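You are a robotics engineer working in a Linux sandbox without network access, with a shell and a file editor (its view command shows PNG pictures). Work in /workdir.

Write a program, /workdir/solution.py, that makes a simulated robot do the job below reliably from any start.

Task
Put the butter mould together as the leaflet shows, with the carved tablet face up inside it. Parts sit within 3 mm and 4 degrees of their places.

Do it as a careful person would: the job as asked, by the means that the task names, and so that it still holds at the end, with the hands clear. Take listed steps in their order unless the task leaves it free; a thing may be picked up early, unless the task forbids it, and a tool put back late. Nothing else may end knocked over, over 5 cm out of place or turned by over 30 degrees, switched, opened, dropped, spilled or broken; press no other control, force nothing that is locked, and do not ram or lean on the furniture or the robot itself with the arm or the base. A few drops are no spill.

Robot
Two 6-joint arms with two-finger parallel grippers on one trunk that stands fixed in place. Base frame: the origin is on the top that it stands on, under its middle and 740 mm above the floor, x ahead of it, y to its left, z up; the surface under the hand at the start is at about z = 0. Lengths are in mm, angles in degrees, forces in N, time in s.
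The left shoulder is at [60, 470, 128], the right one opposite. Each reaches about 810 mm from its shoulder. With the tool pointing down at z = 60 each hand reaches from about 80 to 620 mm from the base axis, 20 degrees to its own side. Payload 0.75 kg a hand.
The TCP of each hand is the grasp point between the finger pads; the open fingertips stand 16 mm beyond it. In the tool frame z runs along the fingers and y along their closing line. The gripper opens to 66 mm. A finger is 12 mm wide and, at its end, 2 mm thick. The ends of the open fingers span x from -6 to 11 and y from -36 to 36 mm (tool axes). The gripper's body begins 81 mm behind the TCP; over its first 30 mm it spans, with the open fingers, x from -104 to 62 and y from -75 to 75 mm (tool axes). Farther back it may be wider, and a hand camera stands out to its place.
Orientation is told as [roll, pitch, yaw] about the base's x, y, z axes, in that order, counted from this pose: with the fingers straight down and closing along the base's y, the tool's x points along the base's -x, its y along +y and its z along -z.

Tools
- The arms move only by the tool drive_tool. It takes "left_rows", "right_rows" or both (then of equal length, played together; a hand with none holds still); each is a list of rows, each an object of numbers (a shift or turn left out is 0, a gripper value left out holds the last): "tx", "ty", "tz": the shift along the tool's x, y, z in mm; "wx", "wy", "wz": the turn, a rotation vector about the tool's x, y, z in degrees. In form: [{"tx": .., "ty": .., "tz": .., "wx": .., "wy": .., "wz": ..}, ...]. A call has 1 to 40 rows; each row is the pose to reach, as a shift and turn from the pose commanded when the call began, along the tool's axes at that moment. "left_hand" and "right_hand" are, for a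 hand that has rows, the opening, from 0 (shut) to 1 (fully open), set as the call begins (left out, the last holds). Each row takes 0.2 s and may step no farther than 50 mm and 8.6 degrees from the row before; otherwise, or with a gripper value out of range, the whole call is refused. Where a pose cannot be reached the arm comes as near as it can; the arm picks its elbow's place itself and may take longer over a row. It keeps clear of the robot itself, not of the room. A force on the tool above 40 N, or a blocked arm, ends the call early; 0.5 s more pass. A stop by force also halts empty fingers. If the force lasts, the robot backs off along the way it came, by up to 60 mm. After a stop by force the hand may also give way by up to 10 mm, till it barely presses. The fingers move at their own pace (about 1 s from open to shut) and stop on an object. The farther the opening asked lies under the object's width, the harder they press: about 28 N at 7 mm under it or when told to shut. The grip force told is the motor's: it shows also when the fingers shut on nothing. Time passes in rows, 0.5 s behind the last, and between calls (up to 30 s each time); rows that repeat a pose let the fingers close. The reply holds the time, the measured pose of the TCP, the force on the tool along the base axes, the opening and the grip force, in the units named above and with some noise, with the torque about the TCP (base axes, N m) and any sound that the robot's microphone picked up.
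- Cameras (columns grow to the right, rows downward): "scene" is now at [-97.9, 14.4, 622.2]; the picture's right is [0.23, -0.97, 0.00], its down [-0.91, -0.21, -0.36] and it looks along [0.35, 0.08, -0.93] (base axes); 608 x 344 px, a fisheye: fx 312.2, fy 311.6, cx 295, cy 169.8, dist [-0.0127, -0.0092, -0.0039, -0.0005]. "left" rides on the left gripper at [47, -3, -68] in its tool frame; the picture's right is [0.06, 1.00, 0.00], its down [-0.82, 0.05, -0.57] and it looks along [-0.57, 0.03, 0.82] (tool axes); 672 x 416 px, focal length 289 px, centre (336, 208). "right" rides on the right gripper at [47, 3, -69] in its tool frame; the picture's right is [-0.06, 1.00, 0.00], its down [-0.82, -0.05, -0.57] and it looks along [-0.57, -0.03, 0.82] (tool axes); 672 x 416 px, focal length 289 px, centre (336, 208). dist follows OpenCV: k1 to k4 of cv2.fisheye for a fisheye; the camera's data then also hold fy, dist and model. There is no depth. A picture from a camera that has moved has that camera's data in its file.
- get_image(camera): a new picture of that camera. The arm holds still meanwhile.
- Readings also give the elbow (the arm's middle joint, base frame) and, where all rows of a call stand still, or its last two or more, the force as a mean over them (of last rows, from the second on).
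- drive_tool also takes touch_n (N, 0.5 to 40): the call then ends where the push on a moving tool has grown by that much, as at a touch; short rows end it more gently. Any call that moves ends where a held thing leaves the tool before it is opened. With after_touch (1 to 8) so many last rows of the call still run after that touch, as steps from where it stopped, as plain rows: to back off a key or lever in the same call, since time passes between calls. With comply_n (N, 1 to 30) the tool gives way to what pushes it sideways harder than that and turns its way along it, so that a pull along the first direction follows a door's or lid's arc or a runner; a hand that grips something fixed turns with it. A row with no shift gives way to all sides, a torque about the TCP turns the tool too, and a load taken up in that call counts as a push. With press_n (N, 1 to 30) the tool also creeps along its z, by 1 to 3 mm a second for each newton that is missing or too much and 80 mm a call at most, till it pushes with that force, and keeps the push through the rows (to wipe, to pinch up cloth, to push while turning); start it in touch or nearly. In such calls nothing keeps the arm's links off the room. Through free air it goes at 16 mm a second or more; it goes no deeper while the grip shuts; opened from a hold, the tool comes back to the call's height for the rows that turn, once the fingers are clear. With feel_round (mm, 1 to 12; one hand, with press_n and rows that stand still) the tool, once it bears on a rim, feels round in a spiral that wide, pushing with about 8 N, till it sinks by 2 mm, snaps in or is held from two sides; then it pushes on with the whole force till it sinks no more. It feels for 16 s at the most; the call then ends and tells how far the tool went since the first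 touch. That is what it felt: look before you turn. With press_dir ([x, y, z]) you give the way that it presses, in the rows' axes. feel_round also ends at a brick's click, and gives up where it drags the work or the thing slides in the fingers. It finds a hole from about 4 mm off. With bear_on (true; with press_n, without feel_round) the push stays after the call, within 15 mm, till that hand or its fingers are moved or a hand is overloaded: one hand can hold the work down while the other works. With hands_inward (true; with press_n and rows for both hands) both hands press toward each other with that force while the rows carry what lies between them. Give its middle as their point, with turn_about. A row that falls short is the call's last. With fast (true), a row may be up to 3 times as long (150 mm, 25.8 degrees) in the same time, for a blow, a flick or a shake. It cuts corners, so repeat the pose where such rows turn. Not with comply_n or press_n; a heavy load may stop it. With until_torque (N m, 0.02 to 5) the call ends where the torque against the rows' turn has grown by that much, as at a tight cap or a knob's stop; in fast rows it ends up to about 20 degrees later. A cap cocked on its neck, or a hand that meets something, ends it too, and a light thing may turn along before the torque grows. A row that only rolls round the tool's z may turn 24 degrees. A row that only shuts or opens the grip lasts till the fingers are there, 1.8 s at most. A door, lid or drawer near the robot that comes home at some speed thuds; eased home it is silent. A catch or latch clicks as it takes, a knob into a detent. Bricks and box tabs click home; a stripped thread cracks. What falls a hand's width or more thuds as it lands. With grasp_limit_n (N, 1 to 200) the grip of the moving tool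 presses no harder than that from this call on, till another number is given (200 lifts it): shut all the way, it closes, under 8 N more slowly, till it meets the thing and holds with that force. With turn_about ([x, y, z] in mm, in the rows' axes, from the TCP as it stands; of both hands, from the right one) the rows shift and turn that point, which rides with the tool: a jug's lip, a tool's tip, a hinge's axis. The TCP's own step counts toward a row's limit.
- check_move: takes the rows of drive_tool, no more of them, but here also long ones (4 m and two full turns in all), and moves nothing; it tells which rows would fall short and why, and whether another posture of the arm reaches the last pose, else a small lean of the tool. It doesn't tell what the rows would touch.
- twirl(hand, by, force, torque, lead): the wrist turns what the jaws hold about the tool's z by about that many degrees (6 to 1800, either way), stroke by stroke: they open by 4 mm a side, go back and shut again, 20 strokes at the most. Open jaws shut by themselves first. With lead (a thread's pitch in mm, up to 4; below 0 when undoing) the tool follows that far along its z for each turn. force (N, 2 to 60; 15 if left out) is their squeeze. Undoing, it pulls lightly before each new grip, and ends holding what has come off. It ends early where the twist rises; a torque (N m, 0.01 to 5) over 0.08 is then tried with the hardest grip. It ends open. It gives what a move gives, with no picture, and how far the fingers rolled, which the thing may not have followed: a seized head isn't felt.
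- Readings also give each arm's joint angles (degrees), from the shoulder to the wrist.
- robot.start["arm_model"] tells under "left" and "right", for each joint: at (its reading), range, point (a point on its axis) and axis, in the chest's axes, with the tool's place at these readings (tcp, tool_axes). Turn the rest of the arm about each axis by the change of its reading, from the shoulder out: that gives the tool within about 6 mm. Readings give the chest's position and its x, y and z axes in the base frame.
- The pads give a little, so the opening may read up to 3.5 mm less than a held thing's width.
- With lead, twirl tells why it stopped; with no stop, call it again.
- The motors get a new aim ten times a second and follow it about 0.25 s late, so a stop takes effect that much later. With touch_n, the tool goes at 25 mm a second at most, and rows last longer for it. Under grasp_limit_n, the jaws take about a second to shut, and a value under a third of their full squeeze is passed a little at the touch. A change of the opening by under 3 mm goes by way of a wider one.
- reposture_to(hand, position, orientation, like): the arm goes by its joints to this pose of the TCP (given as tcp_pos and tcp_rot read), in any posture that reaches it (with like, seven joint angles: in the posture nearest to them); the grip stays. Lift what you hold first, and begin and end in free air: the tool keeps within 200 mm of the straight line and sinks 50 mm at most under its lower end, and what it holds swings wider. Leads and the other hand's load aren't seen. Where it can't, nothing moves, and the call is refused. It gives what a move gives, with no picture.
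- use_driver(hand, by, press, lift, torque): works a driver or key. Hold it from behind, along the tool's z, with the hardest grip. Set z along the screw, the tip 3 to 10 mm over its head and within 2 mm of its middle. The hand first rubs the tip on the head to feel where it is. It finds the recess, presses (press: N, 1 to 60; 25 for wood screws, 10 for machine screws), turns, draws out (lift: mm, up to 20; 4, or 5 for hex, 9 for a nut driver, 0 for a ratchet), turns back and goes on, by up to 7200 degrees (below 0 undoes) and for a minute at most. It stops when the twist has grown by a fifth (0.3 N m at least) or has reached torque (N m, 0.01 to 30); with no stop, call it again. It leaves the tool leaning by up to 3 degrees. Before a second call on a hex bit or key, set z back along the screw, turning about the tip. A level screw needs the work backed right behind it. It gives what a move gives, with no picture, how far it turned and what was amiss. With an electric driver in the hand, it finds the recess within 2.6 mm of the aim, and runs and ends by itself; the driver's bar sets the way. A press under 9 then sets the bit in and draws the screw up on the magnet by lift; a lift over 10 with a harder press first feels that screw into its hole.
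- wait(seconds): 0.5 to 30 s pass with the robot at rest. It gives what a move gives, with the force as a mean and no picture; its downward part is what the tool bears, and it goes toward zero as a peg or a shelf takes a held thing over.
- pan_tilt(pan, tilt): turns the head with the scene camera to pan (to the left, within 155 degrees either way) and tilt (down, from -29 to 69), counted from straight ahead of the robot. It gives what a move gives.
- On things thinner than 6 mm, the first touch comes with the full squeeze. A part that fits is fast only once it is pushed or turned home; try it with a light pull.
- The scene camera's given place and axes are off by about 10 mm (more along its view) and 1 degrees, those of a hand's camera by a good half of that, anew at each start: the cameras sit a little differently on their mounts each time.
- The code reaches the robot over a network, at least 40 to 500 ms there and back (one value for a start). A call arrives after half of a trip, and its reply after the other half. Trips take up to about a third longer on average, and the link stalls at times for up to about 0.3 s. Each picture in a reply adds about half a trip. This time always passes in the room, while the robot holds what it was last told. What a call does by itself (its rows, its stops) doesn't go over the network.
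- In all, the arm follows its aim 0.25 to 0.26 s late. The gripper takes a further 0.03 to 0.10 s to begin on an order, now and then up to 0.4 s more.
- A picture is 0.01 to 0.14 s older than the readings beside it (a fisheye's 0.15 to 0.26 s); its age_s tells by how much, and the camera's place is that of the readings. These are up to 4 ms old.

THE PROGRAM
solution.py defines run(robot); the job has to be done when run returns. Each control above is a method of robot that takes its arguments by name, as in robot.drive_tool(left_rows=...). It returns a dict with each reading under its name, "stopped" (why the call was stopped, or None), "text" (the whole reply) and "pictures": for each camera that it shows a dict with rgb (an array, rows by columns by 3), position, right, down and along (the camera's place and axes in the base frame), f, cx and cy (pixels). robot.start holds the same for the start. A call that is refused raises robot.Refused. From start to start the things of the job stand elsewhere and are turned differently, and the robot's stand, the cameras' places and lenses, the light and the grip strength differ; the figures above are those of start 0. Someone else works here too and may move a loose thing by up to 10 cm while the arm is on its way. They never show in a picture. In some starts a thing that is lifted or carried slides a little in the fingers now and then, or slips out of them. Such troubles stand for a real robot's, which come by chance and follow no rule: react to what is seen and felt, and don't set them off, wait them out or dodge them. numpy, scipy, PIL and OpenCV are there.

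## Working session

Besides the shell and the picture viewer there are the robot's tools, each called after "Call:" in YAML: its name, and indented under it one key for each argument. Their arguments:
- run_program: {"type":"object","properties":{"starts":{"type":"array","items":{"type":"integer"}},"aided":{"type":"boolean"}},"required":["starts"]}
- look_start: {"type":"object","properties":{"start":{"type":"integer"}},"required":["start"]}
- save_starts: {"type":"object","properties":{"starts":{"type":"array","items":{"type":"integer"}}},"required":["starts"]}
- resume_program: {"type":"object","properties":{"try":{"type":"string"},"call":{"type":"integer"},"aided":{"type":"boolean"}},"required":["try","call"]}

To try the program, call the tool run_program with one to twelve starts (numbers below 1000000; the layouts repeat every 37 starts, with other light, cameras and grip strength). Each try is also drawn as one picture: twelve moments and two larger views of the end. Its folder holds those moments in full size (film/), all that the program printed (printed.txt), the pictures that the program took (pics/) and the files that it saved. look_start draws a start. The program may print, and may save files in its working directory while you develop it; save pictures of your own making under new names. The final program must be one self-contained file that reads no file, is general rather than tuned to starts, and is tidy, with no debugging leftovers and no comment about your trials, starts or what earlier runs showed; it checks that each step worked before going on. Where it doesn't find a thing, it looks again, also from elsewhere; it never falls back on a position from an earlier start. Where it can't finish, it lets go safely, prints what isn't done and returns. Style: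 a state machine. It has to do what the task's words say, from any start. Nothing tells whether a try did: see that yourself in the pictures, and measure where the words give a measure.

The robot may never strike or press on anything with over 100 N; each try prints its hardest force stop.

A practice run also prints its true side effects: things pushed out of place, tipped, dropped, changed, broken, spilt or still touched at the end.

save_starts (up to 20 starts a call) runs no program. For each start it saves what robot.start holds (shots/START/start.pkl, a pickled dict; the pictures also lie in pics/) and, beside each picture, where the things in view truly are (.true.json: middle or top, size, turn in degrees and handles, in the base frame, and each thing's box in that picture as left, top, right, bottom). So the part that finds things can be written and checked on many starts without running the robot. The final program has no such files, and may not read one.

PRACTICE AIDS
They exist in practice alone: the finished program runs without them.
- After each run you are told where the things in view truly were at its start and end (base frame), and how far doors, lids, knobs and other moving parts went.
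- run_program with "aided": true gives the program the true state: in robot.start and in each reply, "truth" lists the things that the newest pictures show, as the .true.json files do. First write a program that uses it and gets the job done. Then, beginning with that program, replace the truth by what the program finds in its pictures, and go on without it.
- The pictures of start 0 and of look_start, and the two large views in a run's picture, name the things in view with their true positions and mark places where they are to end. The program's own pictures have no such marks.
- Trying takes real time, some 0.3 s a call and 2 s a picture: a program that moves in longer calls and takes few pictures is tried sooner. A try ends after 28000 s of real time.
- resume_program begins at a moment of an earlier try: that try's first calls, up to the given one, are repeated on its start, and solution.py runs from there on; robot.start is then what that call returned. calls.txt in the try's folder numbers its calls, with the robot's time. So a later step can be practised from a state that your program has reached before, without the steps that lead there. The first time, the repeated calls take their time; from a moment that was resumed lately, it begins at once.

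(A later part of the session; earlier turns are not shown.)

```bash
cd /workdir; wc -l dev/src/*.py; cat dev/src/6_job.py
```

```text
   261 dev/src/1_geometry.py
   423 dev/src/2_belief.py
   236 dev/src/3_survey.py
    64 dev/src/3_survey_relief.py
   402 dev/src/4_arm.py
   334 dev/src/5_plan.py
   648 dev/src/6_job.py
  2368 total


# ---------------------------------------------------------------- the job

class State(Enum):
    PREPARE = auto()
    SURVEY = auto()
    SEARCH = auto()
    CHOOSE = auto()
    INSPECT = auto()
    DRAG = auto()
    PUSH = auto()
    GRASP = auto()
    OFFER = auto()
    TAKE_OVER = auto()
    CARRY = auto()
    SET_DOWN = auto()
    AIM = auto()
    ENTER = auto()
    SEAT = auto()
    LIFT_OUT = auto()
    RELEASE = auto()
    CHECK = auto()
    RETREAT = auto()
    PUT_DOWN = auto()
    FINISH = auto()
    DONE = auto()


PATIENCE = 16
BASE_MOVES = 3
SHIFTS = 5
ENTRY_TRIES = 4
AWKWARD = 6
# Places to look at a part from: the turn round it, and the shift and height from its grasp.
VIEWS = ((0, 45, 110), (0, 20, 85), (0, 70, 95), (180, 45, 100),
         (0, -10, 120), (180, 10, 120), (90, 45, 110), (-90, 45, 110))
# How often the hand cameras look for a lost thing, and where if nothing else hints at a place.
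LOOKS = 10
SPOTS = [np.array((x, y)) for x in (330., 130.) for y in (0, 260, -260)]


class Job:
    """The state machine. Each state is a method that returns the next state."""

    def __init__(self, robot):
        self.robot, self.belief = robot, Belief()
        self.scene = Scene(robot, self.belief)
        self.arms = [Arm(robot, self.belief, self.scene, side) for side in ('left', 'right')]
        self.arms[0].partner, self.arms[1].partner = self.arms[::-1]
        self.placed = {}
        self.plan, self.corner, self.entries = None, None, 0
        self.handed_over, self.pushed, self.shifts = set(), Counter(), []
        self.tries, self.reason = Counter(), 'too many tries'

    def run(self, state=State.PREPARE):
        while state is not State.DONE:
            try:
                state = getattr(self, state.name.lower())()
            except (Trouble, self.robot.Refused) as trouble:
                state = self.recover(state, trouble)

    def patient(self):
        """Count a try at the present step, and tell whether another is worth making."""
        self.tries[len(self.placed)] += 1
        return self.tries[len(self.placed)] < PATIENCE

    def left_to_do(self):
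        """The kinds of part that aren't in place yet, in the leaflet's order."""
        return list((Counter(ORDER) - Counter(part.kind for part in self.placed)).elements())

    def recover(self, state, trouble):
        """Note what a trouble tells about the things, and choose how to go on."""
        self.reason = str(trouble)
        part = self.plan and self.plan.part
        if isinstance(trouble, Missing) and state is State.INSPECT:
            self.tries['missing', part] += 1
            stray = part is not self.scene.base and (part in self.scene.strays or self.tries['missing', part] > 2)
            if stray or part.parent is None:
                self.scene.lose(part, stray)
        if not self.patient():
            return State.FINISH if state is State.PUT_DOWN else State.PUT_DOWN
        if not all(arm.calibrated for arm in self.arms):
            return State.PREPARE
        if isinstance(trouble, Missing) and state is State.CHOOSE:
            return State.PUT_DOWN
        if state in (State.ENTER, State.SEAT) and self.plan.arm.held is not None and self.deep():
            return State.RELEASE
        idle = self.plan is None or state in (State.SEARCH, State.CHOOSE, State.RETREAT)
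        return State.SURVEY if idle else State.RETREAT

    def retreat(self):
        """Take the working hand up and out of whatever it is in."""
        arm = self.plan.arm
        if arm.held is None:
            arm.set_fingers(max(arm.opening, grip_of(self.plan.part).opening))
        arm.rise(45)
        self.straighten()
        return State.SURVEY

    def put_down(self):
        """Lower what a hand holds till it touches, on a free place if there is one, however it hangs in the fingers."""
        for arm in self.arms:
            if arm.held is not None:
                with suppress(Trouble, self.robot.Refused):
                    self.plan = self.plan_table([arm], [arm.held])
                    arm.travel(self.tool_for(2 * ABOVE))
                for _ in range(4):
                    arm.press([arm.pose()] * 25, 3)
                part, arm.held = arm.held, None
                self.scene.lose(part, stray=True)
                arm.set_fingers(grip_of(part).opening)
                arm.rise(60)
        return State.SURVEY if self.patient() else State.FINISH

    def finish(self):
        for arm in self.arms:
            with suppress(Trouble, self.robot.Refused):
                arm.park()
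        if self.left_to_do():
            print('Not in place: %s (%s).' % (', '.join(self.left_to_do()), self.reason))
        else:
            print('The butter mould is together.')
        return State.DONE

    # ---- finding things and planning

    def prepare(self):
        """Take both hands out of the head camera's way, and learn how their cameras sit."""
        self.scene.survey()
        for arm, swing in itertools.product(self.arms, (25, -10, 60)):
            if not arm.calibrated:
                arm.bend()
                arm.travel(arm.rest_pose(swing), margin=60)
                arm.calibrate()
        if not all(arm.calibrated for arm in self.arms):
            raise Trouble('the fingers were not seen')
        return State.SURVEY

    def survey(self):
        """Find all things with the head camera; what doesn't show may be hidden by an arm."""
        for swing in (25, 100, -10):
            for arm in self.arms:
                arm.park(swing)
            self.scene.survey()
            if self.scene.lost <= self.scene.strays:
                break
        return State.SEARCH if self.scene.missed() else State.CHOOSE

    def search(self):
        """Look for lost things with the hand cameras; strays first, as they may hide others from the head."""
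        for thing in sorted(self.scene.things, key=lambda thing: thing not in self.scene.strays):
            if thing in self.scene.lost and self.scene.missed():
                self.look_for(thing)
                for arm in self.arms:
                    arm.park()
                if self.scene.lost - self.scene.strays:
                    self.scene.survey()
        if self.scene.missed():
            self.tries[len(self.placed)] += 3
            raise Trouble('not found: ' + ', '.join(self.scene.missed()))
        return State.CHOOSE

    def look_for(self, thing):
        """Look where a thing was last, where the head camera saw wood, and elsewhere; each time from another side."""
        last, box = thing.pose()[:2, 3], self.scene.outline(thing)[0]
        spots = [last, *self.scene.spots, last, *SPOTS]
        for _ in range(LOOKS):
            spot = spots.pop(0) if spots else last
            options = lookouts(self.scene, [arm for arm in self.arms if arm.held is None], spot)
            if not options:
                continue
            arm, poses = options[self.tries['looks', thing] % len(options)]
            arm.partner.park()
            pose = Relief(arm.camera, arm.scan(poses)).locate(box, self.scene.obstacles())
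            if pose is not None and norm(apply(pose, box.mean(0))[:2] - spot) > 60:
                spots.insert(0, apply(pose, box.mean(0))[:2])
            elif pose is not None and self.identify(arm, thing, pose):
                return
            else:
                self.tries['looks', thing] += 1

    def identify(self, arm, thing, pose):
        """Decide by the arm's last picture which way round a thing lies that is about at this pose."""
        if not self.scene.place(arm.camera, arm.picture, thing, self.scene.alike(thing, pose), .7):
            return False
        arm.look(thing)
        base = self.scene.base
        within = inv(base.pose()) @ thing.pose()
        if any(distance(seat, within) < 15 for seat in self.free_seats(thing.kind)):
            thing.attach(base, within, (1.5, 1, 1.5, 2, 2, 1))
        return True

    def choose(self):
        """Plan the next step of the leaflet. Of two like parts a stray comes last, unless it lies on the mould."""
        if not self.left_to_do():
            return State.FINISH
        if not self.patient():
            return State.PUT_DOWN
        base, kind = self.scene.base, self.left_to_do()[0]
        for arm in self.arms:
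            if arm.held is not None:
                return self.go_on(arm, kind)
        parts = [part for part in self.scene.all(kind) if part not in self.placed]
        mould = placed_boxes(base.pose(), [block(216, 124, 0, RIM)])
        parts = [part for part in parts if gaps([part.pose()], part.shape.hulls, mould)[0] < 5] or parts
        tidy = [part for part in parts if part not in self.scene.strays]
        with suppress(Trouble):
            if tidy:
                self.plan = self.plan_base() or self.plan_part(self.arms, tidy)
                return State.INSPECT
        part = min(parts, key=lambda part: part in tidy)
        self.plan, _ = self.plan_rescue(self.arms, part)
        self.scene.strays.add(part)
        return State.INSPECT

    def go_on(self, arm, kind):
        """Plan anew for the part that a hand still holds."""
        part = arm.held
        part.jog()
        arm.look(part)
        if part.fallen():
            self.plan, _ = self.plan_rescue([arm], part)
            return State.OFFER
        seats = self.free_seats(kind) if part.kind == kind and part not in self.scene.strays else []
        self.plan = best_plan(self.scene, [arm], [part], self.scene.base, seats) or self.plan_table([arm], [part])
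        return State.CARRY

    def plan_base(self):
        """How to bring the empty base to where the arms can work on it; None if it stays."""
        base = self.scene.base
        if self.tries['base'] < BASE_MOVES and not any(thing.parent is base for thing in self.scene.things):
            for site in base_sites(self.scene, self.arms)[:150]:
                if distance(site, base.pose()) < 1:
                    break
                plan = best_plan(self.scene, self.arms, [base], None, either_way('base', site))
                if plan is not None:
                    return plan
        return None

    def plan_part(self, arms, parts):
        """How to fit one of the parts, or first to set it down where that is easier."""
        base = self.scene.base
        plan = best_plan(self.scene, arms, parts, base, self.free_seats(parts[0].kind))
        if plan is None:
            return self.plan_table(arms, parts)
        if plan.cost > AWKWARD and plan.part not in self.handed_over and plan.part.parent is not base:
            with suppress(Trouble):
                return min(plan, self.plan_table(arms, [plan.part]), key=lambda plan: plan.cost)
        return plan

    def plan_table(self, arms, parts):
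        """How to set one of the parts down where it can be taken on easily."""
        plans = []
        for part in parts:
            for rank, place in enumerate(shared_places(self.scene, self.arms, part)[:100]):
                plan = best_plan(self.scene, arms, [part], None, [place])
                if plan is not None:
                    plans.append(plan._replace(cost=plan.cost + self.onward_cost(part, place) + rank / 20))
                if plans and min(plan.cost for plan in plans) < rank / 10 + AWKWARD:
                    break
        if not plans:
            raise Trouble('no arm can bring the %s on' % parts[0].kind)
        return min(plans, key=lambda plan: plan.cost)

    def plan_rescue(self, arms, part):
        """How to lift a stray part, or first to shift it to where there is room for that; and which it is."""
        lift, tried = None, [plan for plan in self.shifts if plan.part is part]
        with suppress(Trouble):
            if part.fallen():
                lift = best_offer(self.scene, arms, part)
            else:
                lift = (self.plan_part if part.stands() else self.plan_table)(arms, [part])
        cramped = lift is None or part.lie in FLAT and (
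            lift.cost > AWKWARD + 3 * len(tried) or straddle(self.scene, lift.arm, part, lift.grasp)[1] < 5 - 4 * len(tried))
        if cramped and part.parent is None and len(tried) < SHIFTS:
            shift, behind = best_shift(self.scene, arms, part, tried)
            if shift is not None:
                return shift, State.PUSH if behind else State.DRAG
        if lift is None:
            raise Trouble('there is no way to lift the %s' % part.kind)
        return lift, State.GRASP

    def onward_cost(self, part, place):
        """What it would cost to fit a part from a place on the table."""
        now, part.parent, part.value = (part.parent, part.value), None, place
        plan = best_plan(self.scene, self.arms, [part], self.scene.base, self.free_seats(part.kind))
        part.parent, part.value = now
        return 2 * HAND_OVER if plan is None else plan.cost

    def free_seats(self, kind):
        taken = [seat for part, seat in self.placed.items() if part.kind == kind]
        return [turned for seat in SEATS.get(kind, ()) for turned in either_way(kind, seat)
                if all(norm(seat[:3, 3] - other[:3, 3]) > 20 for other in taken)]

    def view(self, enough):
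        """Look at the part from above, and from elsewhere until it is seen and that is enough."""
        _, arm, part, grasp, _, _ = self.plan
        looks = 0
        for turn, shift, height in VIEWS:
            pose = part.footprint() @ motion(rz=turn) @ part.rest() @ grasp @ motion(x=shift)
            pose = arm.within_reach(raised(pose, height))
            if looks < 3 and arm.reaches(pose) and arm.clearance([pose], FULL_OPENING)[0] > 10:
                looks += 1
                arm.travel(pose, margin=35, opening=FULL_OPENING)
                with suppress(Missing):
                    arm.look(part, *[self.scene.base] * (part.parent is self.scene.base))
                    if enough() or looks == 3:
                        return
        raise Missing('the %s is not where it was seen' % part.kind)

    def inspect(self):
        """Look at the part closely, and choose the grasp anew with what that shows."""
        _, arm, part, _, _, _ = self.plan
        if part in self.scene.strays:
            self.view(lambda: True)
            if not self.identify(arm, part, part.pose()):
                raise Trouble('it is not clear how the %s lies' % part.kind)
            self.plan, state = self.plan_rescue([arm], part)
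            if state is not State.GRASP or part.fallen():
                return state
        self.view(lambda: part.kind != 'side' or part.grooves > .8)
        _, _, _, _, parent, seat = self.plan
        seats = either_way(part.kind, seat) if parent is None else self.free_seats(part.kind)
        if part.parent is parent is not None:
            seats = [min(seats, key=lambda place: distance(place, part.value))]
        plan = best_plan(self.scene, [arm], [part], parent, seats)
        if plan is None:
            raise Trouble('there is no way to grasp the %s' % part.kind)
        self.plan = plan
        return State.GRASP

    # ---- moving a part

    def hover(self, arm, part, grasp, grip, up):
        """Bring the open fingers before their grasp, from the side that is up in the part's frame."""
        def before(length):
            return part.pose() @ motion(*np.multiply(up, grip.depth + length)) @ grasp

        arm.travel(before(30), opening=grip.opening)
        for _ in range(3):
            arm.settle(before(10))
            arm.look(part)
            miss = six(inv(before(10)) @ arm.pose())
            if norm(miss[:2]) < 3 and norm(miss[3:]) < 1.5:
                break

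    def drag(self):
        """Set the fingertips on a part that can't be grasped, and draw it into the open."""
        arm = self.plan.arm
        way = self.begin_shift(3)
        arm.press([arm.pose()] * 15, 5)
        arm.press(arm.through([arm.pose(), way @ arm.pose()], 3.5, 1), 5)
        arm.rise(50)
        return State.SURVEY

    def push(self):
        """Set the fingertips behind a part that can't be grasped, and push it into the open."""
        arm = self.plan.arm
        way = self.begin_shift(0)
        arm.slide(way @ arm.pose(), 5.)
        arm.slide(arm.pose() @ motion(*-8 * way[:3, 3] @ arm.pose()[:3, :3] / norm(way[:3, 3])), 4.)
        arm.rise(50)
        return State.SURVEY

    def begin_shift(self, height):
        """Lower the fingertips to a height over their place at the part; gives the way that they have to go."""
        _, arm, part, grasp, _, seat = self.plan
        self.shifts.append(self.plan)
        start, way = part.pose() @ grasp, seat @ inv(part.pose())
        depth = max(0, apply(part.pose(), corners_of(part.shape.bounds))[:, 2].max() - apply(start, TIP)[2])
        self.hover(arm, part, grasp, grip_of(part)._replace(opening=DRAG_OPENING, depth=depth), part.pose()[2, :3])
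        arm.slide(raised(part.pose() @ grasp, height), 2.)
        part.value = motion(*.8 * way[:3, 3]) @ part.pose()
        self.scene.lose(part, stray=True)
        return motion(*way[:3, 3])

    def grasp(self):
        _, arm, part, grasp, parent, _ = self.plan
        grip = grip_of(part)
        self.hover(arm, part, grasp, grip, part.rest()[2, :3])
        if part.lie in FLAT:
            way, _ = straddle(self.scene, arm, part, grasp)
            arm.settle(way[0], 2.)
            arm.follow(arm.through(way, 1., 1.))
        else:
            arm.slide(part.pose() @ grasp, 4., shake=True)
        if (arm.pose() - part.pose() @ grasp)[2, 3] > 3:
            raise Trouble('the fingers did not get round the %s' % part.kind)
        stuck = part.parent is parent is not None and self.deep() and self.pushed[part] < 2
        # An end is all but square: only where it stands free is it plain which way round it is.
        if part.kind != 'end' or part.stands():
            self.scene.strays.discard(part)
        arm.take(part, grasp, grip.width)
        self.entries = 0
        if stuck:
            self.pushed[part] += 1
            return State.SEAT
        arm.rise(8 if part.kind == 'base' else 25)
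        return State.OFFER if part.fallen() else State.CARRY

    def offer(self):
        """Hold a fallen board up aslant."""
        _, arm, part, _, _, seat = self.plan
        part.swivel(2, 1)
        arm.look(part)
        arm.travel(seat @ inv(part.value))
        part.swivel(1, .5)
        arm.look(part)
        return State.TAKE_OVER

    def take_over(self):
        """Take the offered board by its top edge with the other hand, to stand it on the table."""
        _, giver, part, _, _, _ = self.plan
        arm, grip = giver.partner, GRIPS[part.kind]
        grasp = take_over_grasp(arm, part, part.pose(), giver.pose())
        if grasp is None:
            raise Trouble('the other hand cannot take the %s' % part.kind)
        try:
            arm.travel(part.pose() @ motion(z=90) @ grasp @ motion(x=20), opening=grip.opening)
            arm.look(part)
            self.hover(arm, part, grasp, grip, (0, 0, 1))
            arm.slide(part.pose() @ grasp, 4., shake=True)
            arm.take(part, grasp, grip.width)
        except Trouble:
            arm.set_fingers(grip.opening)
            arm.withdraw(60)
            arm.park()
            raise
        opening, giver.held, part.lie = grip_of(part).opening, None, UPRIGHT
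        giver.set_fingers(opening)
        giver.withdraw(60)
        giver.park()
        part.swivel(2, 1)
        arm.look(part)
        self.plan = self.plan_table([arm], [part])
        return State.CARRY

    def target(self, level=0):
        """Where the part has to go, in the light of how the sides stand at a level over their feet."""
        _, _, part, _, parent, seat = self.plan
        if parent is None:
            return seat
        sides = [side for side in self.placed if side.kind == 'side']
        if part.kind == 'side' or len(sides) < 2:
            return parent.pose() @ seat
        right, left = sorted((apply(side.value, [seat[0, 3] * np.sign(side.value[0, 0]), 0, level]) for side in sides),
                             key=lambda mark: mark[1])
        between = planar(*(left + right)[:2] / 2, heading(left - right) - 90)
        return parent.pose() @ between @ motion(x=-seat[0, 3]) @ seat

    def tool_for(self, height):
        return raised(self.target(), height) @ inv(self.plan.part.value)

    def tool_leaning(self, corner, place):
        return self.target(SIDE_HEIGHT) @ leaning(self.plan.part.kind, corner, *place) @ inv(self.plan.part.value)

    def miss(self):
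        """How the part stands from its target, in the target's axes."""
        return six(inv(self.target()) @ self.plan.part.pose())

    def heights(self):
        return corner_heights(self.plan.part.kind, motion(*self.miss()))

    def deep(self):
        """Whether the part is so far inside its seat that it may be let go, and shouldn't be pulled out."""
        kind, miss = self.plan.part.kind, self.miss()
        beside_grooves = kind == 'end' and miss[2] > 6 and abs(miss[1]) > 2.3
        return self.heights().max() < .6 * ENTRIES[kind].rim and norm(miss[:2]) < 8 and not beside_grooves

    def carry(self):
        _, arm, part, _, parent, seat = self.plan
        part.swivel(2, .5)
        if parent is None:
            height, margin = (8, 14) if part.kind == 'base' else (ABOVE, CLEARANCE)
            arm.travel(self.tool_for(height), margin)
            arm.look(part)
            return State.SET_DOWN
        entry = ENTRIES[part.kind]
        for view in self.views_past(arm, parent) if part.kind == 'rammer' else [self.tool_for(entry.top + 32)]:
            arm.travel(arm.within_reach(view))
            arm.look(part, parent)

        def awkwardness(corner):
            unseen = apply(part.value, np.multiply(entry.corner, [*corner, 1]))[0] < 0
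            return unseen + strain(arm.stretch(self.tool_leaning(corner, entry.approach[0])))

        corners = sorted(leading_corners(seat), key=awkwardness)
        corners = [corner for corner in corners if awkwardness(corner) < awkwardness(corners[0]) + 10]
        self.corner = corners[self.entries % len(corners)]
        return State.AIM

    def views_past(self, arm, base):
        """Poses to the left and right of the mould from which it shows best past the held part."""
        views = []
        for sign in BOTH:
            poses = [raised(self.tool_for(0) @ motion(x, sign * y), 60) for x in (-15, 15, 45) for y in (70, 100, 130)]
            room = arm.clearance(poses, arm.opening)
            poses = [pose for pose, gap in zip(poses, room) if gap > 15 and arm.reaches(pose)]
            views += sorted(poses, key=lambda pose: arm.would_see(pose, base))[-1:]
        return sorted(views, key=lambda pose: distance(arm.pose(), pose))

    def set_down(self):
        self.push_home(4)
        if self.miss()[2] > 6:
            raise Trouble('the %s does not come down on the table' % self.plan.part.kind)
        return State.RELEASE

    def aim(self):
        """Hold the part leaning over its seat, corrected by pictures."""
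        _, arm, part, _, parent, _ = self.plan
        corner, place = self.corner, ENTRIES[part.kind].approach[0]
        if norm(self.miss()[:2]) > 10:
            above = arm.within_reach(raised(self.tool_leaning(corner, place), 15))
            if norm(self.miss()[:2]) > 50:
                arm.travel(above, margin=12)
            else:
                arm.slide(above, 10)
        for last in (False, False, False, True):
            arm.settle(self.tool_leaning(corner, place), 2.)
            part.swivel(.3, .1)
            arm.look(part, parent)
            miss = six(inv(self.tool_leaning(corner, place) @ part.value) @ part.pose())
            if last or norm(miss[:2]) < 1.2 and norm(miss[3:]) < 1 and miss[2] > -3:
                break
            arm.rise(6)
        return State.ENTER

    def enter(self):
        """Bring the leading corner into the opening, slide it to the walls and level the part."""
        _, arm, part, _, _, _ = self.plan
        entry, corner = ENTRIES[part.kind], self.corner
        self.entries += 1
        way = [self.tool_leaning(corner, place) for place in entry.approach[1:] + entry.sweep]
        down = len(entry.approach) - 1
        arm.follow(arm.through([arm.pose()] + way[:down], 1.5, 1))
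        if entry.sweep:
            sweep = arm.through(way[down - 1:], .7, 1.2)
            arm.press(sweep[:1] * 6 + sweep + sweep[-1:] * 4, 2.2)
        self.look_in_touch()
        return State.SEAT

    def seat(self):
        """Push the part home. One that is still on the rim gets a light wiggle only."""
        kind = self.plan.part.kind
        entry = ENTRIES[kind]
        for again in range(3):
            if self.heights().max() < entry.rim - 2:
                self.push_home(3.5 + again, np.multiply(entry.wiggle, again > 0))
            elif again == 0 and any(entry.wiggle):
                self.push_home(2.2, entry.wiggle)
            else:
                break
            self.look_in_touch()
            if sits(kind, motion(*self.miss()), 1.4):
                return State.RELEASE
        return State.RELEASE if self.deep() else State.LIFT_OUT

    def push_home(self, push, wiggle=(0, 0)):
        """Hold the part square over its place and push it down till it sinks no more."""
        _, arm, part, _, parent, seat = self.plan
        outward = 0 if parent is None else -inward(seat) * ENTRIES[part.kind].outward
        shifts = np.array([(-1, 0), (1, 0), (0, 0), (0, -1), (0, 1), (0, 0)]) * wiggle
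        for _ in range(5):
            height = self.miss()[2]
            way = [self.target() @ motion(x, y + outward, height) @ inv(part.value) for x, y in shifts]
            poses = arm.through([arm.pose()] + way, 1, 1)
            arm.press(poses + poses[-1:] * int(np.clip(height / 2.5, 4, 20)), push)
            shifts = shifts[-1:]
            if height - self.miss()[2] < 1.5 or self.miss()[2] < 0:
                break

    def lean_of(self, part):
        """How far a part that is in place can lean: only a side does, and little under a clamp."""
        if part.kind != 'side':
            return 0
        return 2.5 if any(other.kind == 'clamp' for other in self.placed) else 8

    def look_in_touch(self):
        """Look at a part that touches the mould, and so may have turned in the fingers and moved it."""
        _, arm, part, _, parent, _ = self.plan
        part.swivel(3, .4)
        parent.loosen((1.5, 1.5, 0, 0, 0, .7))
        for other in self.placed:
            other.loosen((.3, .3, .1, .3 + self.lean_of(other) / 3.5, .1, .2))
        arm.look(part, parent)
        if self.heights().min() < -3:
            # Nothing sinks below its seat, so the fit is wrong; the highest corner is all that counts.
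            level = raised(self.target(), max(0, self.heights().max()))
            part.attach(arm.tool, inv(arm.pose()) @ level, (2, 1, 2, 1, 3, 1))

    def straighten(self):
        """Parts that are in place rest on their seats once nothing touches them, but may stay leaning."""
        for part, seat in self.placed.items():
            limits = np.array([1, 1, 0, self.lean_of(part), 0, 1])
            rest = np.clip(six(inv(seat) @ part.value), -limits, limits)
            part.attach(part.parent, seat @ motion(*rest), (.5, .5, .2, .5 + limits[3] / 8, .1, .3))

    def lift_out(self):
        """Take the part off the rim for another try; after several, set it down to grasp it anew."""
        _, arm, part, _, parent, _ = self.plan
        arm.rise(max(8, ENTRIES[part.kind].top + 12 - self.heights().min()), 3.)
        parent.loosen((1.5, 1.5, 0, 0, 0, .7))
        self.straighten()
        if self.entries >= ENTRY_TRIES:
            self.plan = self.plan_table([arm], [part])
        return State.CARRY

    def release(self):
        _, arm, part, _, parent, seat = self.plan
        pose = part.pose()
        arm.held = None
        if parent is None:
            part.attach(None, planar(*pose[:2, 3], heading(pose[:, 0])), (2, 2, .2, .1, .1, 1.5))
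            self.tries['base'] += part.kind == 'base'
            self.handed_over.add(part)
        else:
            half = six(inv(parent.pose() @ seat) @ pose) / 2
            part.attach(parent, seat @ motion(*half), np.hypot(half, (1, 1, 1.5, 1.5, 1, .6)))
            parent.loosen((1, 1, 0, 0, 0, .5))
            self.straighten()
        arm.set_fingers(GRIPS[part.kind].opening)
        arm.rise(GRIPS[part.kind].depth + 25)
        return State.CHECK

    def check(self):
        """See that the part stays where it was put, and that those it doesn't lock still sit right."""
        _, _, part, _, parent, seat = self.plan
        if parent is None:
            self.view(lambda: True)
            return State.SURVEY
        seats = {**self.placed, part: seat}
        loose = [other for other in seats if other.kind == part.kind or (other.kind, part.kind) == ('side', 'end')]

        def amiss():
            return [other for other in loose if not sits(other.kind, inv(seats[other]) @ other.value)]

        self.view(lambda: not amiss())
        wrong = [part] if part in amiss() else amiss()
        self.placed = {other: place for other, place in seats.items() if other not in wrong}
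        self.straighten()
        if wrong:
            raise Trouble('the %s does not sit right' % wrong[0].kind)
        return State.SURVEY


def run(robot):
    Job(robot).run()
```

```bash
cd /workdir; cat dev/src/5_plan.py
```

```text
# ---------------------------------------------------------------- choosing grasps and places

# How a part is held: its width and the opening round it, the height of its top, how deep the
# fingertips go, the turns and shifts that are allowed, and a point that the camera should see.
Grip = namedtuple('Grip', 'width opening top depth turns shifts landmark')
GRIPS = {
    'base': Grip(51, 62, BASE_TOP, 6, (0, 180), (0,), (0, 27)),
    'tablet': Grip(50, 66, 18, 9.5, (0, 180), (0, 12), (48, 18)),
    'side': Grip(14, 40, 64, 28, (0, 180), (0, 12, 22), (60, 64)),
    'end': Grip(10, 36, 56, 28, (0, 180), (0, 7), (30, 0)),
    'clamp': Grip(14, 36, 46, 13, (0, 180), (0, 10, 18), (52, 0)),
    'rammer': Grip(27, 52, 64, 27, (90, 270, 0, 180), (0,), (40, -5)),
}
PITCHES = (0, 8, -8, 16, -16, 25, -25)
# A fallen board is held round one of several points (turn, x, z); one that lies flat, by two of its edges.
Clasp = namedtuple('Clasp', 'width opening top depth points')
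FLAT_GRIPS = {'side': Clasp(64, 66, 14, 11.5, [(0, x, 32) for x in (0, 25, -25, 50, -50)]),
              'end': Clasp(59, 66, 10, 8, [(90, 0, 14), (0, 22, 28), (0, -22, 28)]),
              'clamp': Clasp(27, 36, 14, 11.5, [(0, 22, 32), (0, -22, 32)])}
ON_END_GRIPS = {'side': Clasp(14, 40, 184, 20, [(0, 0, 32)]),
                'end': Clasp(10, 36, 61, 13, [(0, 0, 14)]),
                'clamp': Clasp(14, 36, 105, 16, [(0, 0, 32)])}
DRAG_OPENING = 28.
WORKPLACE = np.array([[-20, -450], [480, 450]])

# How a part enters its seat. It leans on one corner of its underside, which comes down well inside
# the opening and then slides to one wall and to the other. Given are the heights over the seat at
# which the part first meets anything and at which it meets the rim, and that corner. The approach
# and then the sweep, which is made under a light push, go through points of the form (x, y, height,
# roll, pitch), with x and y counted toward the walls. A part that sticks is wiggled along x and y,
# and it is pushed home a little outward from the mould's middle.
Entry = namedtuple('Entry', 'top rim corner approach sweep wiggle outward')
ENTRIES = {
    'tablet': Entry(FOOT_HEIGHT, FOOT_HEIGHT, (35, 15, 0), [(-4, -3.5, 11, 6, 2.5), (-4, -3.5, 6, 6, 2.5)],
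                    [(-4, 4, 6, 6, 2.5), (4, 3, 6, 6, 2.5), (1, 1, 6, 0, 0)], (4, 4), 0),
    'side': Entry(20, BASE_TOP - SLOT_FLOOR, (92, 7, 0), [(-4, -3, 24, 6, 1.5), (-4, -3, 8, 6, 1.5)],
                  [(-4, 4, 8, 6, 1.5), (4, 1, 8, 6, 1.5), (1, 1, 8, 0, 0)], (3, 4), 1.5),
    'end': Entry(RIM - BASE_TOP, RIM - BASE_TOP, (30.5, 5, 0), [(-1.3, -3, 61, 10, 6), (-1.3, -3, 56, 10, 6)],
                 [(1.4, -3, 56, 10, 6), (1.4, -3, 56, 10, 0), (1, 3.5, 56, 10, 0), (0, 0, 56, 0, 0)], (0, 3.5), 1),
    'clamp': Entry(NOTCH_DEPTH + LEG_HEIGHT, NOTCH_DEPTH, (33, 7, LEG_HEIGHT),
                   [(5, -3, 36, 9, 6), (5, -3, 26, 9, 6), (-1, -3, 26, 9, 6), (-2.5, -3, 22, 9, 0), (0, -3, 12, 9, 0)],
                   [(0, 4.5, 12, 9, 0), (0, 1, 12, 0, 0)], (0, 4), 0),
    'rammer': Entry(PLUG_HEIGHT, PLUG_HEIGHT, (48, 25, 0),
                    [(-2.5, -2.5, 23, 7, 3.5), (-2.5, -2.5, 14.5, 7, 3.5), (2, 2, 14.5, 7, 3.5), (1, 1, 11, 0, 0)],
                    [], (0, 0), 0),
}
ORDER = ('tablet', 'side', 'side', 'end', 'end', 'clamp', 'clamp', 'rammer')
ABOVE = 18.
# The cost of setting a part down on the way, so that the other arm can take it on.
HAND_OVER = 10.

Plan = namedtuple('Plan', 'cost arm part grasp parent seat')


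def grip_of(part):
    grips = FLAT_GRIPS if part.lie in FLAT else ON_END_GRIPS if part.lie in ON_END else GRIPS
    return grips.get(part.kind, GRIPS[part.kind])


def pinch(grip, shift, pitch):
    """The tool's pose for a grip from above, from the middle of the part's footprint."""
    return motion(-shift, 0, grip.top - grip.depth / 2, ry=pitch) @ DOWN @ motion(*[0, 0, grip.depth / 2] - TIP)


def upright_grasps(kind, shifts, camera_x=47.):
    """Tool poses in the part's frame, each with a cost for being awkward or hiding the part."""
    grip, found = GRIPS[kind], []
    for turn, shift, pitch in itertools.product(grip.turns, shifts, PITCHES[:3] if kind == 'base' else PITCHES):
        pad = pinch(grip, shift, pitch)
        reach, height = grip.landmark
        if kind == 'rammer' and turn % 180 == 0:
            reach = 56
        hidden = apply(inv(pad), [-reach, 0, height])[0] - (camera_x - 9)
        if kind == 'end':
            hidden = max(hidden, apply(pad, [camera_x, 0, -68])[0] + reach + 20)
        found.append((motion(rz=turn) @ pad, (pitch / 18) ** 2 + (shift / 22) ** 2 + min(2, max(0, hidden / 7)) ** 2))
    return found


def grasps(part, arm):
    """The ways to grasp a part as it stands or lies that keep the fingers off the table, each with its cost."""
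    grip, rest, found = grip_of(part), part.rest(), []
    if not part.fallen():
        found = upright_grasps(part.kind, grip.shifts, arm.camera.value[0, 3])
    elif isinstance(grip, Clasp):
        found = [(inv(rest) @ planar(*apply(rest, (x, 0, z))[:2], turn + half) @ pinch(grip, 0, pitch),
                  (pitch / 10) ** 2 + (x / 18) ** 2)
                 for (turn, x, z), half, pitch in itertools.product(grip.points, (0, 180), PITCHES[:5])]
    tips = [TIP + [0, sign * grip.opening / 2, 0] for sign in BOTH]
    return [(grasp, cost) for grasp, cost in found if apply(part.pose() @ grasp, tips)[:, 2].min() > 0]


def strain(stretch):
    """The cost of working with the arm stretched this far."""
    return (np.maximum(stretch - 520, 0) / 35) ** 2 + np.maximum(stretch - LONGEST_REACH + 4, 0) * 3


def either_way(kind, seat):
    return [seat] if kind == 'side' else [seat, seat @ HALF_TURN]


def inward(seat):
    """Which way along a seat's y the middle of the mould lies; 0 for a seat in the middle."""
    return -np.sign(np.round(seat[:2, 3] @ seat[:2, 1]))


def leading_corners(seat):
    """The corners on which a part may lean. Walls are swept inward, so that the sides don't tip."""
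    return [(x, y) for x in BOTH for y in BOTH if y * inward(seat) >= 0]


def leaning(kind, corner, x, y, height, roll, pitch):
    """A part's pose from its seat, with its leading corner shifted like this and leaning down."""
    sx, sy = corner
    pivot = np.multiply(ENTRIES[kind].corner, [sx, sy, 1])
    return motion(*pivot + [sx * x, sy * y, height], rx=-sy * roll, ry=sx * pitch) @ motion(*-pivot)


def corner_heights(kind, pose):
    """How high the corners of a part's underside are over their places, for its pose from its seat."""
    x, y, z = ENTRIES[kind].corner
    return apply(pose, [(sx * x, sy * y, z) for sx in BOTH for sy in BOTH])[:, 2] - z


def sits(kind, pose, leeway=1.):
    """Whether a part with this pose from its seat is in place."""
    miss = six(pose)
    return corner_heights(kind, pose).max() < min(3 * leeway, .55 * ENTRIES[kind].rim) \
        and norm(miss[:2]) < 3 * leeway and norm(miss[3:]) < (3 if kind == 'side' else 4) * leeway


def hovers(kind, seat):
    """The leaning poses from which a part can be lowered into a seat."""
    start = ENTRIES[kind].approach[0]
    return np.array([raised(seat @ leaning(kind, corner, *start), 6) for corner in leading_corners(seat)])


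def best_plan(scene, arms, parts, parent, seats):
    """The easiest way for one arm to bring one of the parts to one of the seats, or None."""
    options = []
    origin = np.eye(4) if parent is None else parent.pose()
    for arm, part in itertools.product(arms, parts):
        held = part.parent is arm.tool
        holds = [(inv(part.value), 0)] if held else grasps(part, arm)
        for seat in seats:
            upright = raised(origin @ seat, ABOVE if parent is None else ENTRIES[part.kind].rim)
            above = upright if parent is None else origin @ hovers(part.kind, seat)
            for grasp, cost in holds:
                pick = raised(part.pose() @ grasp, grip_of(part).depth + 12)
                stretch = np.array([0 if held else arm.stretch(pick),
                                    max(arm.stretch(above @ grasp).min(), arm.stretch(upright @ grasp))])
                if stretch.max() < LONGEST_REACH:
                    options.append(Plan(cost + strain(stretch) @ [.5, 1], arm, part, grasp, parent, seat))
    best = None
    for plan in sorted(options, key=lambda option: option.cost):
        if best is not None and plan.cost > best.cost:
            break
        cost, spins = plan.cost, [plan.arm.joints_for(plan.part.pose() @ plan.grasp)[5]]
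        obstacles, boxes = scene.obstacles(without=plan.part), hand_boxes(grip_of(plan.part).opening)
        stops = [(plan.part.pose(), plan.part.parent), (origin @ plan.seat, parent)]
        for place, holder in stops[plan.part is plan.arm.held:]:
            pose, near = place @ plan.grasp, scene.obstacles(without=plan.part, beside=holder)
            poses = [raised(pose, height) for height in (3, 25, 110)]
            gap = min(gaps(poses, boxes, near).min(), gaps(poses, HAND_BOXES, obstacles).min())
            spins.append(plan.arm.joints_for(pose)[5])
            cost += (max(0, 25 - gap) / 10) ** 2 + (max(0, abs(spins[-1]) - 145) / 8) ** 2
            if gap < 2 or not plan.arm.reaches(pose):
                cost = np.inf
                break
            cost += ((12 - plan.arm.leeway(pose)) / 4) ** 2
        cost += abs(spins[-1] - spins[0]) / 250
        if cost < (np.inf if best is None else best.cost):
            best = plan._replace(cost=cost)
    return best


def free_places(scene, part, xs, ys, yaws):
    """Poses for a part on the table, and how far each keeps from other things."""
    poses = np.array([planar(*place) @ part.rest() for place in itertools.product(xs, ys, yaws)])
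    obstacles = scene.obstacles(without=part)
    return poses, np.concatenate([gaps(batch, part.shape.hulls, obstacles) for batch in np.array_split(poses, 8)])


def fitting_cost(arms, part, seat, sites):
    """The least cost of bringing a part to a seat, for each site of the base."""
    least = np.full(len(sites), 25.)
    above = [hovers(part.kind, turned).mean(0) for turned in either_way(part.kind, seat)]
    for arm, (grasp, own) in itertools.product(arms, grasps(part, arms[0])):
        own += min(.5 * strain(arm.stretch(raised(part.pose() @ grasp, GRIPS[part.kind].depth + 12))), HAND_OVER)
        for place in above:
            least = np.minimum(least, own + strain(arm.stretch(sites @ (place @ grasp))))
    return least


def base_sites(scene, arms):
    """Poses for the base from best to worst: in reach for all parts, with room round it."""
    base = scene.base
    here = base.pose()
    sites, room = free_places(scene, base, range(130, 381, 12), range(-156, 157, 12), range(-90, 90, 15))
    sites = np.r_[[here], sites[room > 15]]
    room = np.r_[gaps([here], base.shape.hulls, scene.obstacles(without=base)), room[room > 15]]
    headroom = gaps(sites, [block(290, 230, 130, 260)], scene.obstacles(without=base))
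    turn = np.degrees(np.arccos(np.clip(abs(sites[:, :2, 0] @ here[:2, 0]), 0, 1)))
    cost = 3 + norm(sites[:, :2, 3] - here[:2, 3], axis=1) / 100 + turn / 60
    cost[0] = 0
    cost += (np.maximum(40 - room, 0) / 12) ** 2 + (np.maximum(25 - headroom, 0) / 20) ** 2
    for kind, seats in SEATS.items():
        costs = np.array([[fitting_cost(arms, part, seat, sites) for seat in seats] for part in scene.all(kind)])
        cost += np.minimum(np.trace(costs), np.trace(costs[::-1]))
    return sites[np.argsort(cost)]


def shared_places(scene, arms, part):
    """Free poses on the table where both arms reach a part, the easiest first."""
    poses, room = free_places(scene, part, range(-60, 361, 20), range(-120, 121, 20), range(0, 360, 45))
    above = raised(poses @ inv(part.rest()) @ DOWN, grip_of(part).top + ABOVE)
    cost = sum(strain(arm.stretch(above)) for arm in arms) + (np.maximum(70 - room, 0) / 15) ** 2
    cost += (np.maximum(40 - poses[:, 0, 3], 0) / 40) ** 2
    return poses[[i for i in np.argsort(cost) if room[i] > 20]]


def straddle(scene, arm, part, grasp):
    """A way to get the fingers round a flat board that all but fills them, and the room that it leaves.

    The hand leans, so that one finger comes down first and nudges the board straight.
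    """
    grip, ways = grip_of(part), []
    for sign in BOTH:
        way = [part.pose() @ grasp @ motion(0, sign * (grip.width / 2 + out), TIP[2] - lift, rx=sign * roll)
               @ motion(0, -sign * grip.opening / 2, -TIP[2])
               for out, lift, roll in ((5, grip.depth + 6, 10), (5, 2, 10), (-3, 2, 10), (-5, 2, 0), (-5.5, 0, 0))]
        room = gaps(raised(way, 5), hand_boxes(grip.opening), scene.obstacles(without=part)).min()
        ways.append((way, min(room, 30) - 40 * (not all(map(arm.reaches, way)))))
    return max(ways, key=lambda option: option[1])


def ways_out(scene, part, holds):
    """Straight ways to where a part has room for a hold, with costs, the easiest first. A board on edge falls over."""
    obstacles, pose, foot, ways = scene.obstacles(without=part), part.pose(), part.footprint(), []
    middle = apply(pose, part.shape.bounds.mean(0))
    for angle, length in itertools.product(np.arange(0, 360, 7.5), (30, 60, 100, 150, 220)):
        step = apply(motion(rz=heading(foot[:, 0]) + angle), [1, 0, 0])
        way = np.array([motion(*step * u) @ pose for u in np.linspace(0, length, 7)])
        goal = planar(*(middle + step * length)[:2], heading(foot[:, 0])) @ part.rest()
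        room = gaps([*way, goal], part.shape.hulls, obstacles)
        scrape = max(0, min(room[0], 4) - room.min())
        if scrape < 9 and (part.lie in FLAT or part.kind not in BOARDS or abs(step @ pose[:3, 1]) > .6) \
                and (abs(goal[:2, 3] - WORKPLACE.mean(0)) < np.ptp(WORKPLACE, axis=0) / 2).all():
            round_hand = gaps(goal @ holds, hand_boxes(grip_of(part).opening), obstacles).max() if holds else room[-1]
            cost = (max(0, 30 - round_hand) / 6) ** 2 + (max(0, 20 - room[-1]) / 12) ** 2
            ways.append((cost + length / 40 + (scrape / 3) ** 2, way))
    return sorted(ways, key=lambda option: option[0])


def fingerings(part, box, step):
    """Where and how turned the fingertips can shift a part: on top of it or behind it; the cost, and if behind."""
    pose, foot, found = part.pose(), part.footprint(), []
    middle = apply(pose, box.mean(0))
    for turn in heading(foot[:, 0]) + np.arange(0, 360, 45):
        tips = apply(motion(*middle, rz=turn), [(0, sign * (DRAG_OPENING / 2 + 4), 0) for sign in BOTH])
        tops = [tip[2] + 100 * (1 - first_hits([part], tip + [0, 0, 100], tip[None])[0]) for tip in tips]
        if np.isfinite(tops).all():
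            found.append((motion(*middle[:2], max(tops), rz=turn), 14 * ramp(norm(foot[:2, 2]), .1, .25), False))
    for (axis, size), sign, turn in itertools.product(zip(pose[:3, :3].T, np.ptp(box, axis=0)), BOTH, (0, 180)):
        if sign * axis @ step > .95:
            x, y, z = middle - sign * axis * (size / 2 + 14)
            found += [(motion(x, y, max(3, z + up), rz=heading(axis) + turn), 4 + up / 2 + 150 * (1 - abs(axis @ step)), True)
                      for up in (-4, 2)]
    return found


def best_shift(scene, arms, part, tried):
    """The easiest way to draw or push a part into the open that hasn't been tried, and whether it is a push."""
    obstacles, box, best = scene.obstacles(without=part), scene.outline(part)[0], (np.inf, None, False)
    for cost, way in ways_out(scene, part, [grasp for grasp, cost in grasps(part, arms[0]) if cost < 2]):
        if cost > best[0]:
            break
        step = (way[-1] - way[0])[:3, 3]
        for (place, own, behind), pitch in itertools.product(fingerings(part, box, step / norm(step)), (0, 16, -16)):
            grasp = inv(way[0]) @ place @ motion(ry=pitch) @ DOWN @ motion(*-TIP)
            poses = way @ grasp
            gap = gaps(poses, hand_boxes(DRAG_OPENING), obstacles).min()
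            own += cost + (max(0, 20 - gap) / 10) ** 2 + (pitch / 16) ** 2
            own += 8 * sum(norm(other.grasp[:3, 3] - grasp[:3, 3]) + distance(other.seat, way[-1]) < 60 for other in tried)
            for arm in arms:
                total = own + strain(arm.stretch(poses).max()) + abs(arm.joints_for(poses[0])[5]) / 100
                if gap > 1 and total < best[0] and all(map(arm.reaches, [*poses[::6], *raised(poses[::6], 40)])):
                    best = total, Plan(total, arm, part, grasp, None, way[-1]), behind
    return best[1:]


def best_offer(scene, arms, part):
    """The easiest way to lift a fallen board, and hold it aslant with its top toward the other arm; or None."""
    poses, room = free_places(scene, part, range(160, 301, 35), range(-100, 101, 50), (0,))
    plans, middle = [], motion(*-part.shape.bounds.mean(0))
    for arm in arms:
        slant = motion(z=175, rx=-45 * arm.outward) @ motion(rz=-90 * arm.outward - heading(part.rest()[:, 2]))
        for i in np.argsort(-np.minimum(room, 60), kind='stable')[:6]:
            offer = poses[i] @ inv(part.rest()) @ slant @ motion(0, 0, 0, *part.lie) @ middle
            plan = best_plan(scene, [arm], [part], None, [offer])
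            if plan is not None and take_over_grasp(arm.partner, part, offer, offer @ plan.grasp) is not None:
                plans.append(plan)
                break
    return min(plans, key=lambda plan: plan.cost, default=None)


def take_over_grasp(arm, part, pose, other_tool):
    """The best grasp on the top edge of a board at a pose that keeps clear of the hand that holds it, or None."""
    reach = part.shape.bounds[1, 0] - 8
    options, other_hand = [], placed_boxes(other_tool, hand_boxes(grip_of(part).width))
    for grasp, cost in upright_grasps(part.kind, [shift for shift in (0, 11, 22, 33, 44, 55) if shift < reach]):
        poses = [pose @ motion(z=back) @ grasp for back in (0, 20, 60)]
        gap = gaps(poses, hand_boxes(GRIPS[part.kind].opening), other_hand).min()
        if gap > 3 and all(map(arm.reaches, poses)):
            options.append((cost + (max(0, 14 - gap) / 3) ** 2, grasp))
    return min(options, key=lambda option: option[0], default=(None, None))[1]


def lookouts(scene, arms, spot):
    """Ways to take three pictures of a spot on the table, as an arm with its poses: the best from each side."""
    options, marks = [], corners_of(block(50, 50, 5, 30, *spot))
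    for turn, arm in itertools.product(range(0, 360, 45), arms):
        poses = [planar(*spot, turn) @ motion(x - 80, y, 160) @ DOWN for x, y in ((0, 28), (-28, 0), (0, 0))]
        if all(map(arm.reaches, poses)) and arm.clearance(poses, FULL_OPENING).min() > 25:
            hidden = np.isfinite(first_hits(scene.known(), (poses[-1] @ arm.camera.value)[:3, 3], marks)).mean()
            cost = 10 * hidden + strain(arm.stretch(poses[-1])) + (arm.joints_for(poses[-1])[5] / 100) ** 2
            options.append((cost, turn, arm, poses))
    chosen = {}
    for _, turn, arm, poses in sorted(options, key=lambda option: option[0]):
        if all(abs(wrap(turn - other)) > 50 for other in chosen):
            chosen[turn] = arm, poses
    return list(chosen.values())
```

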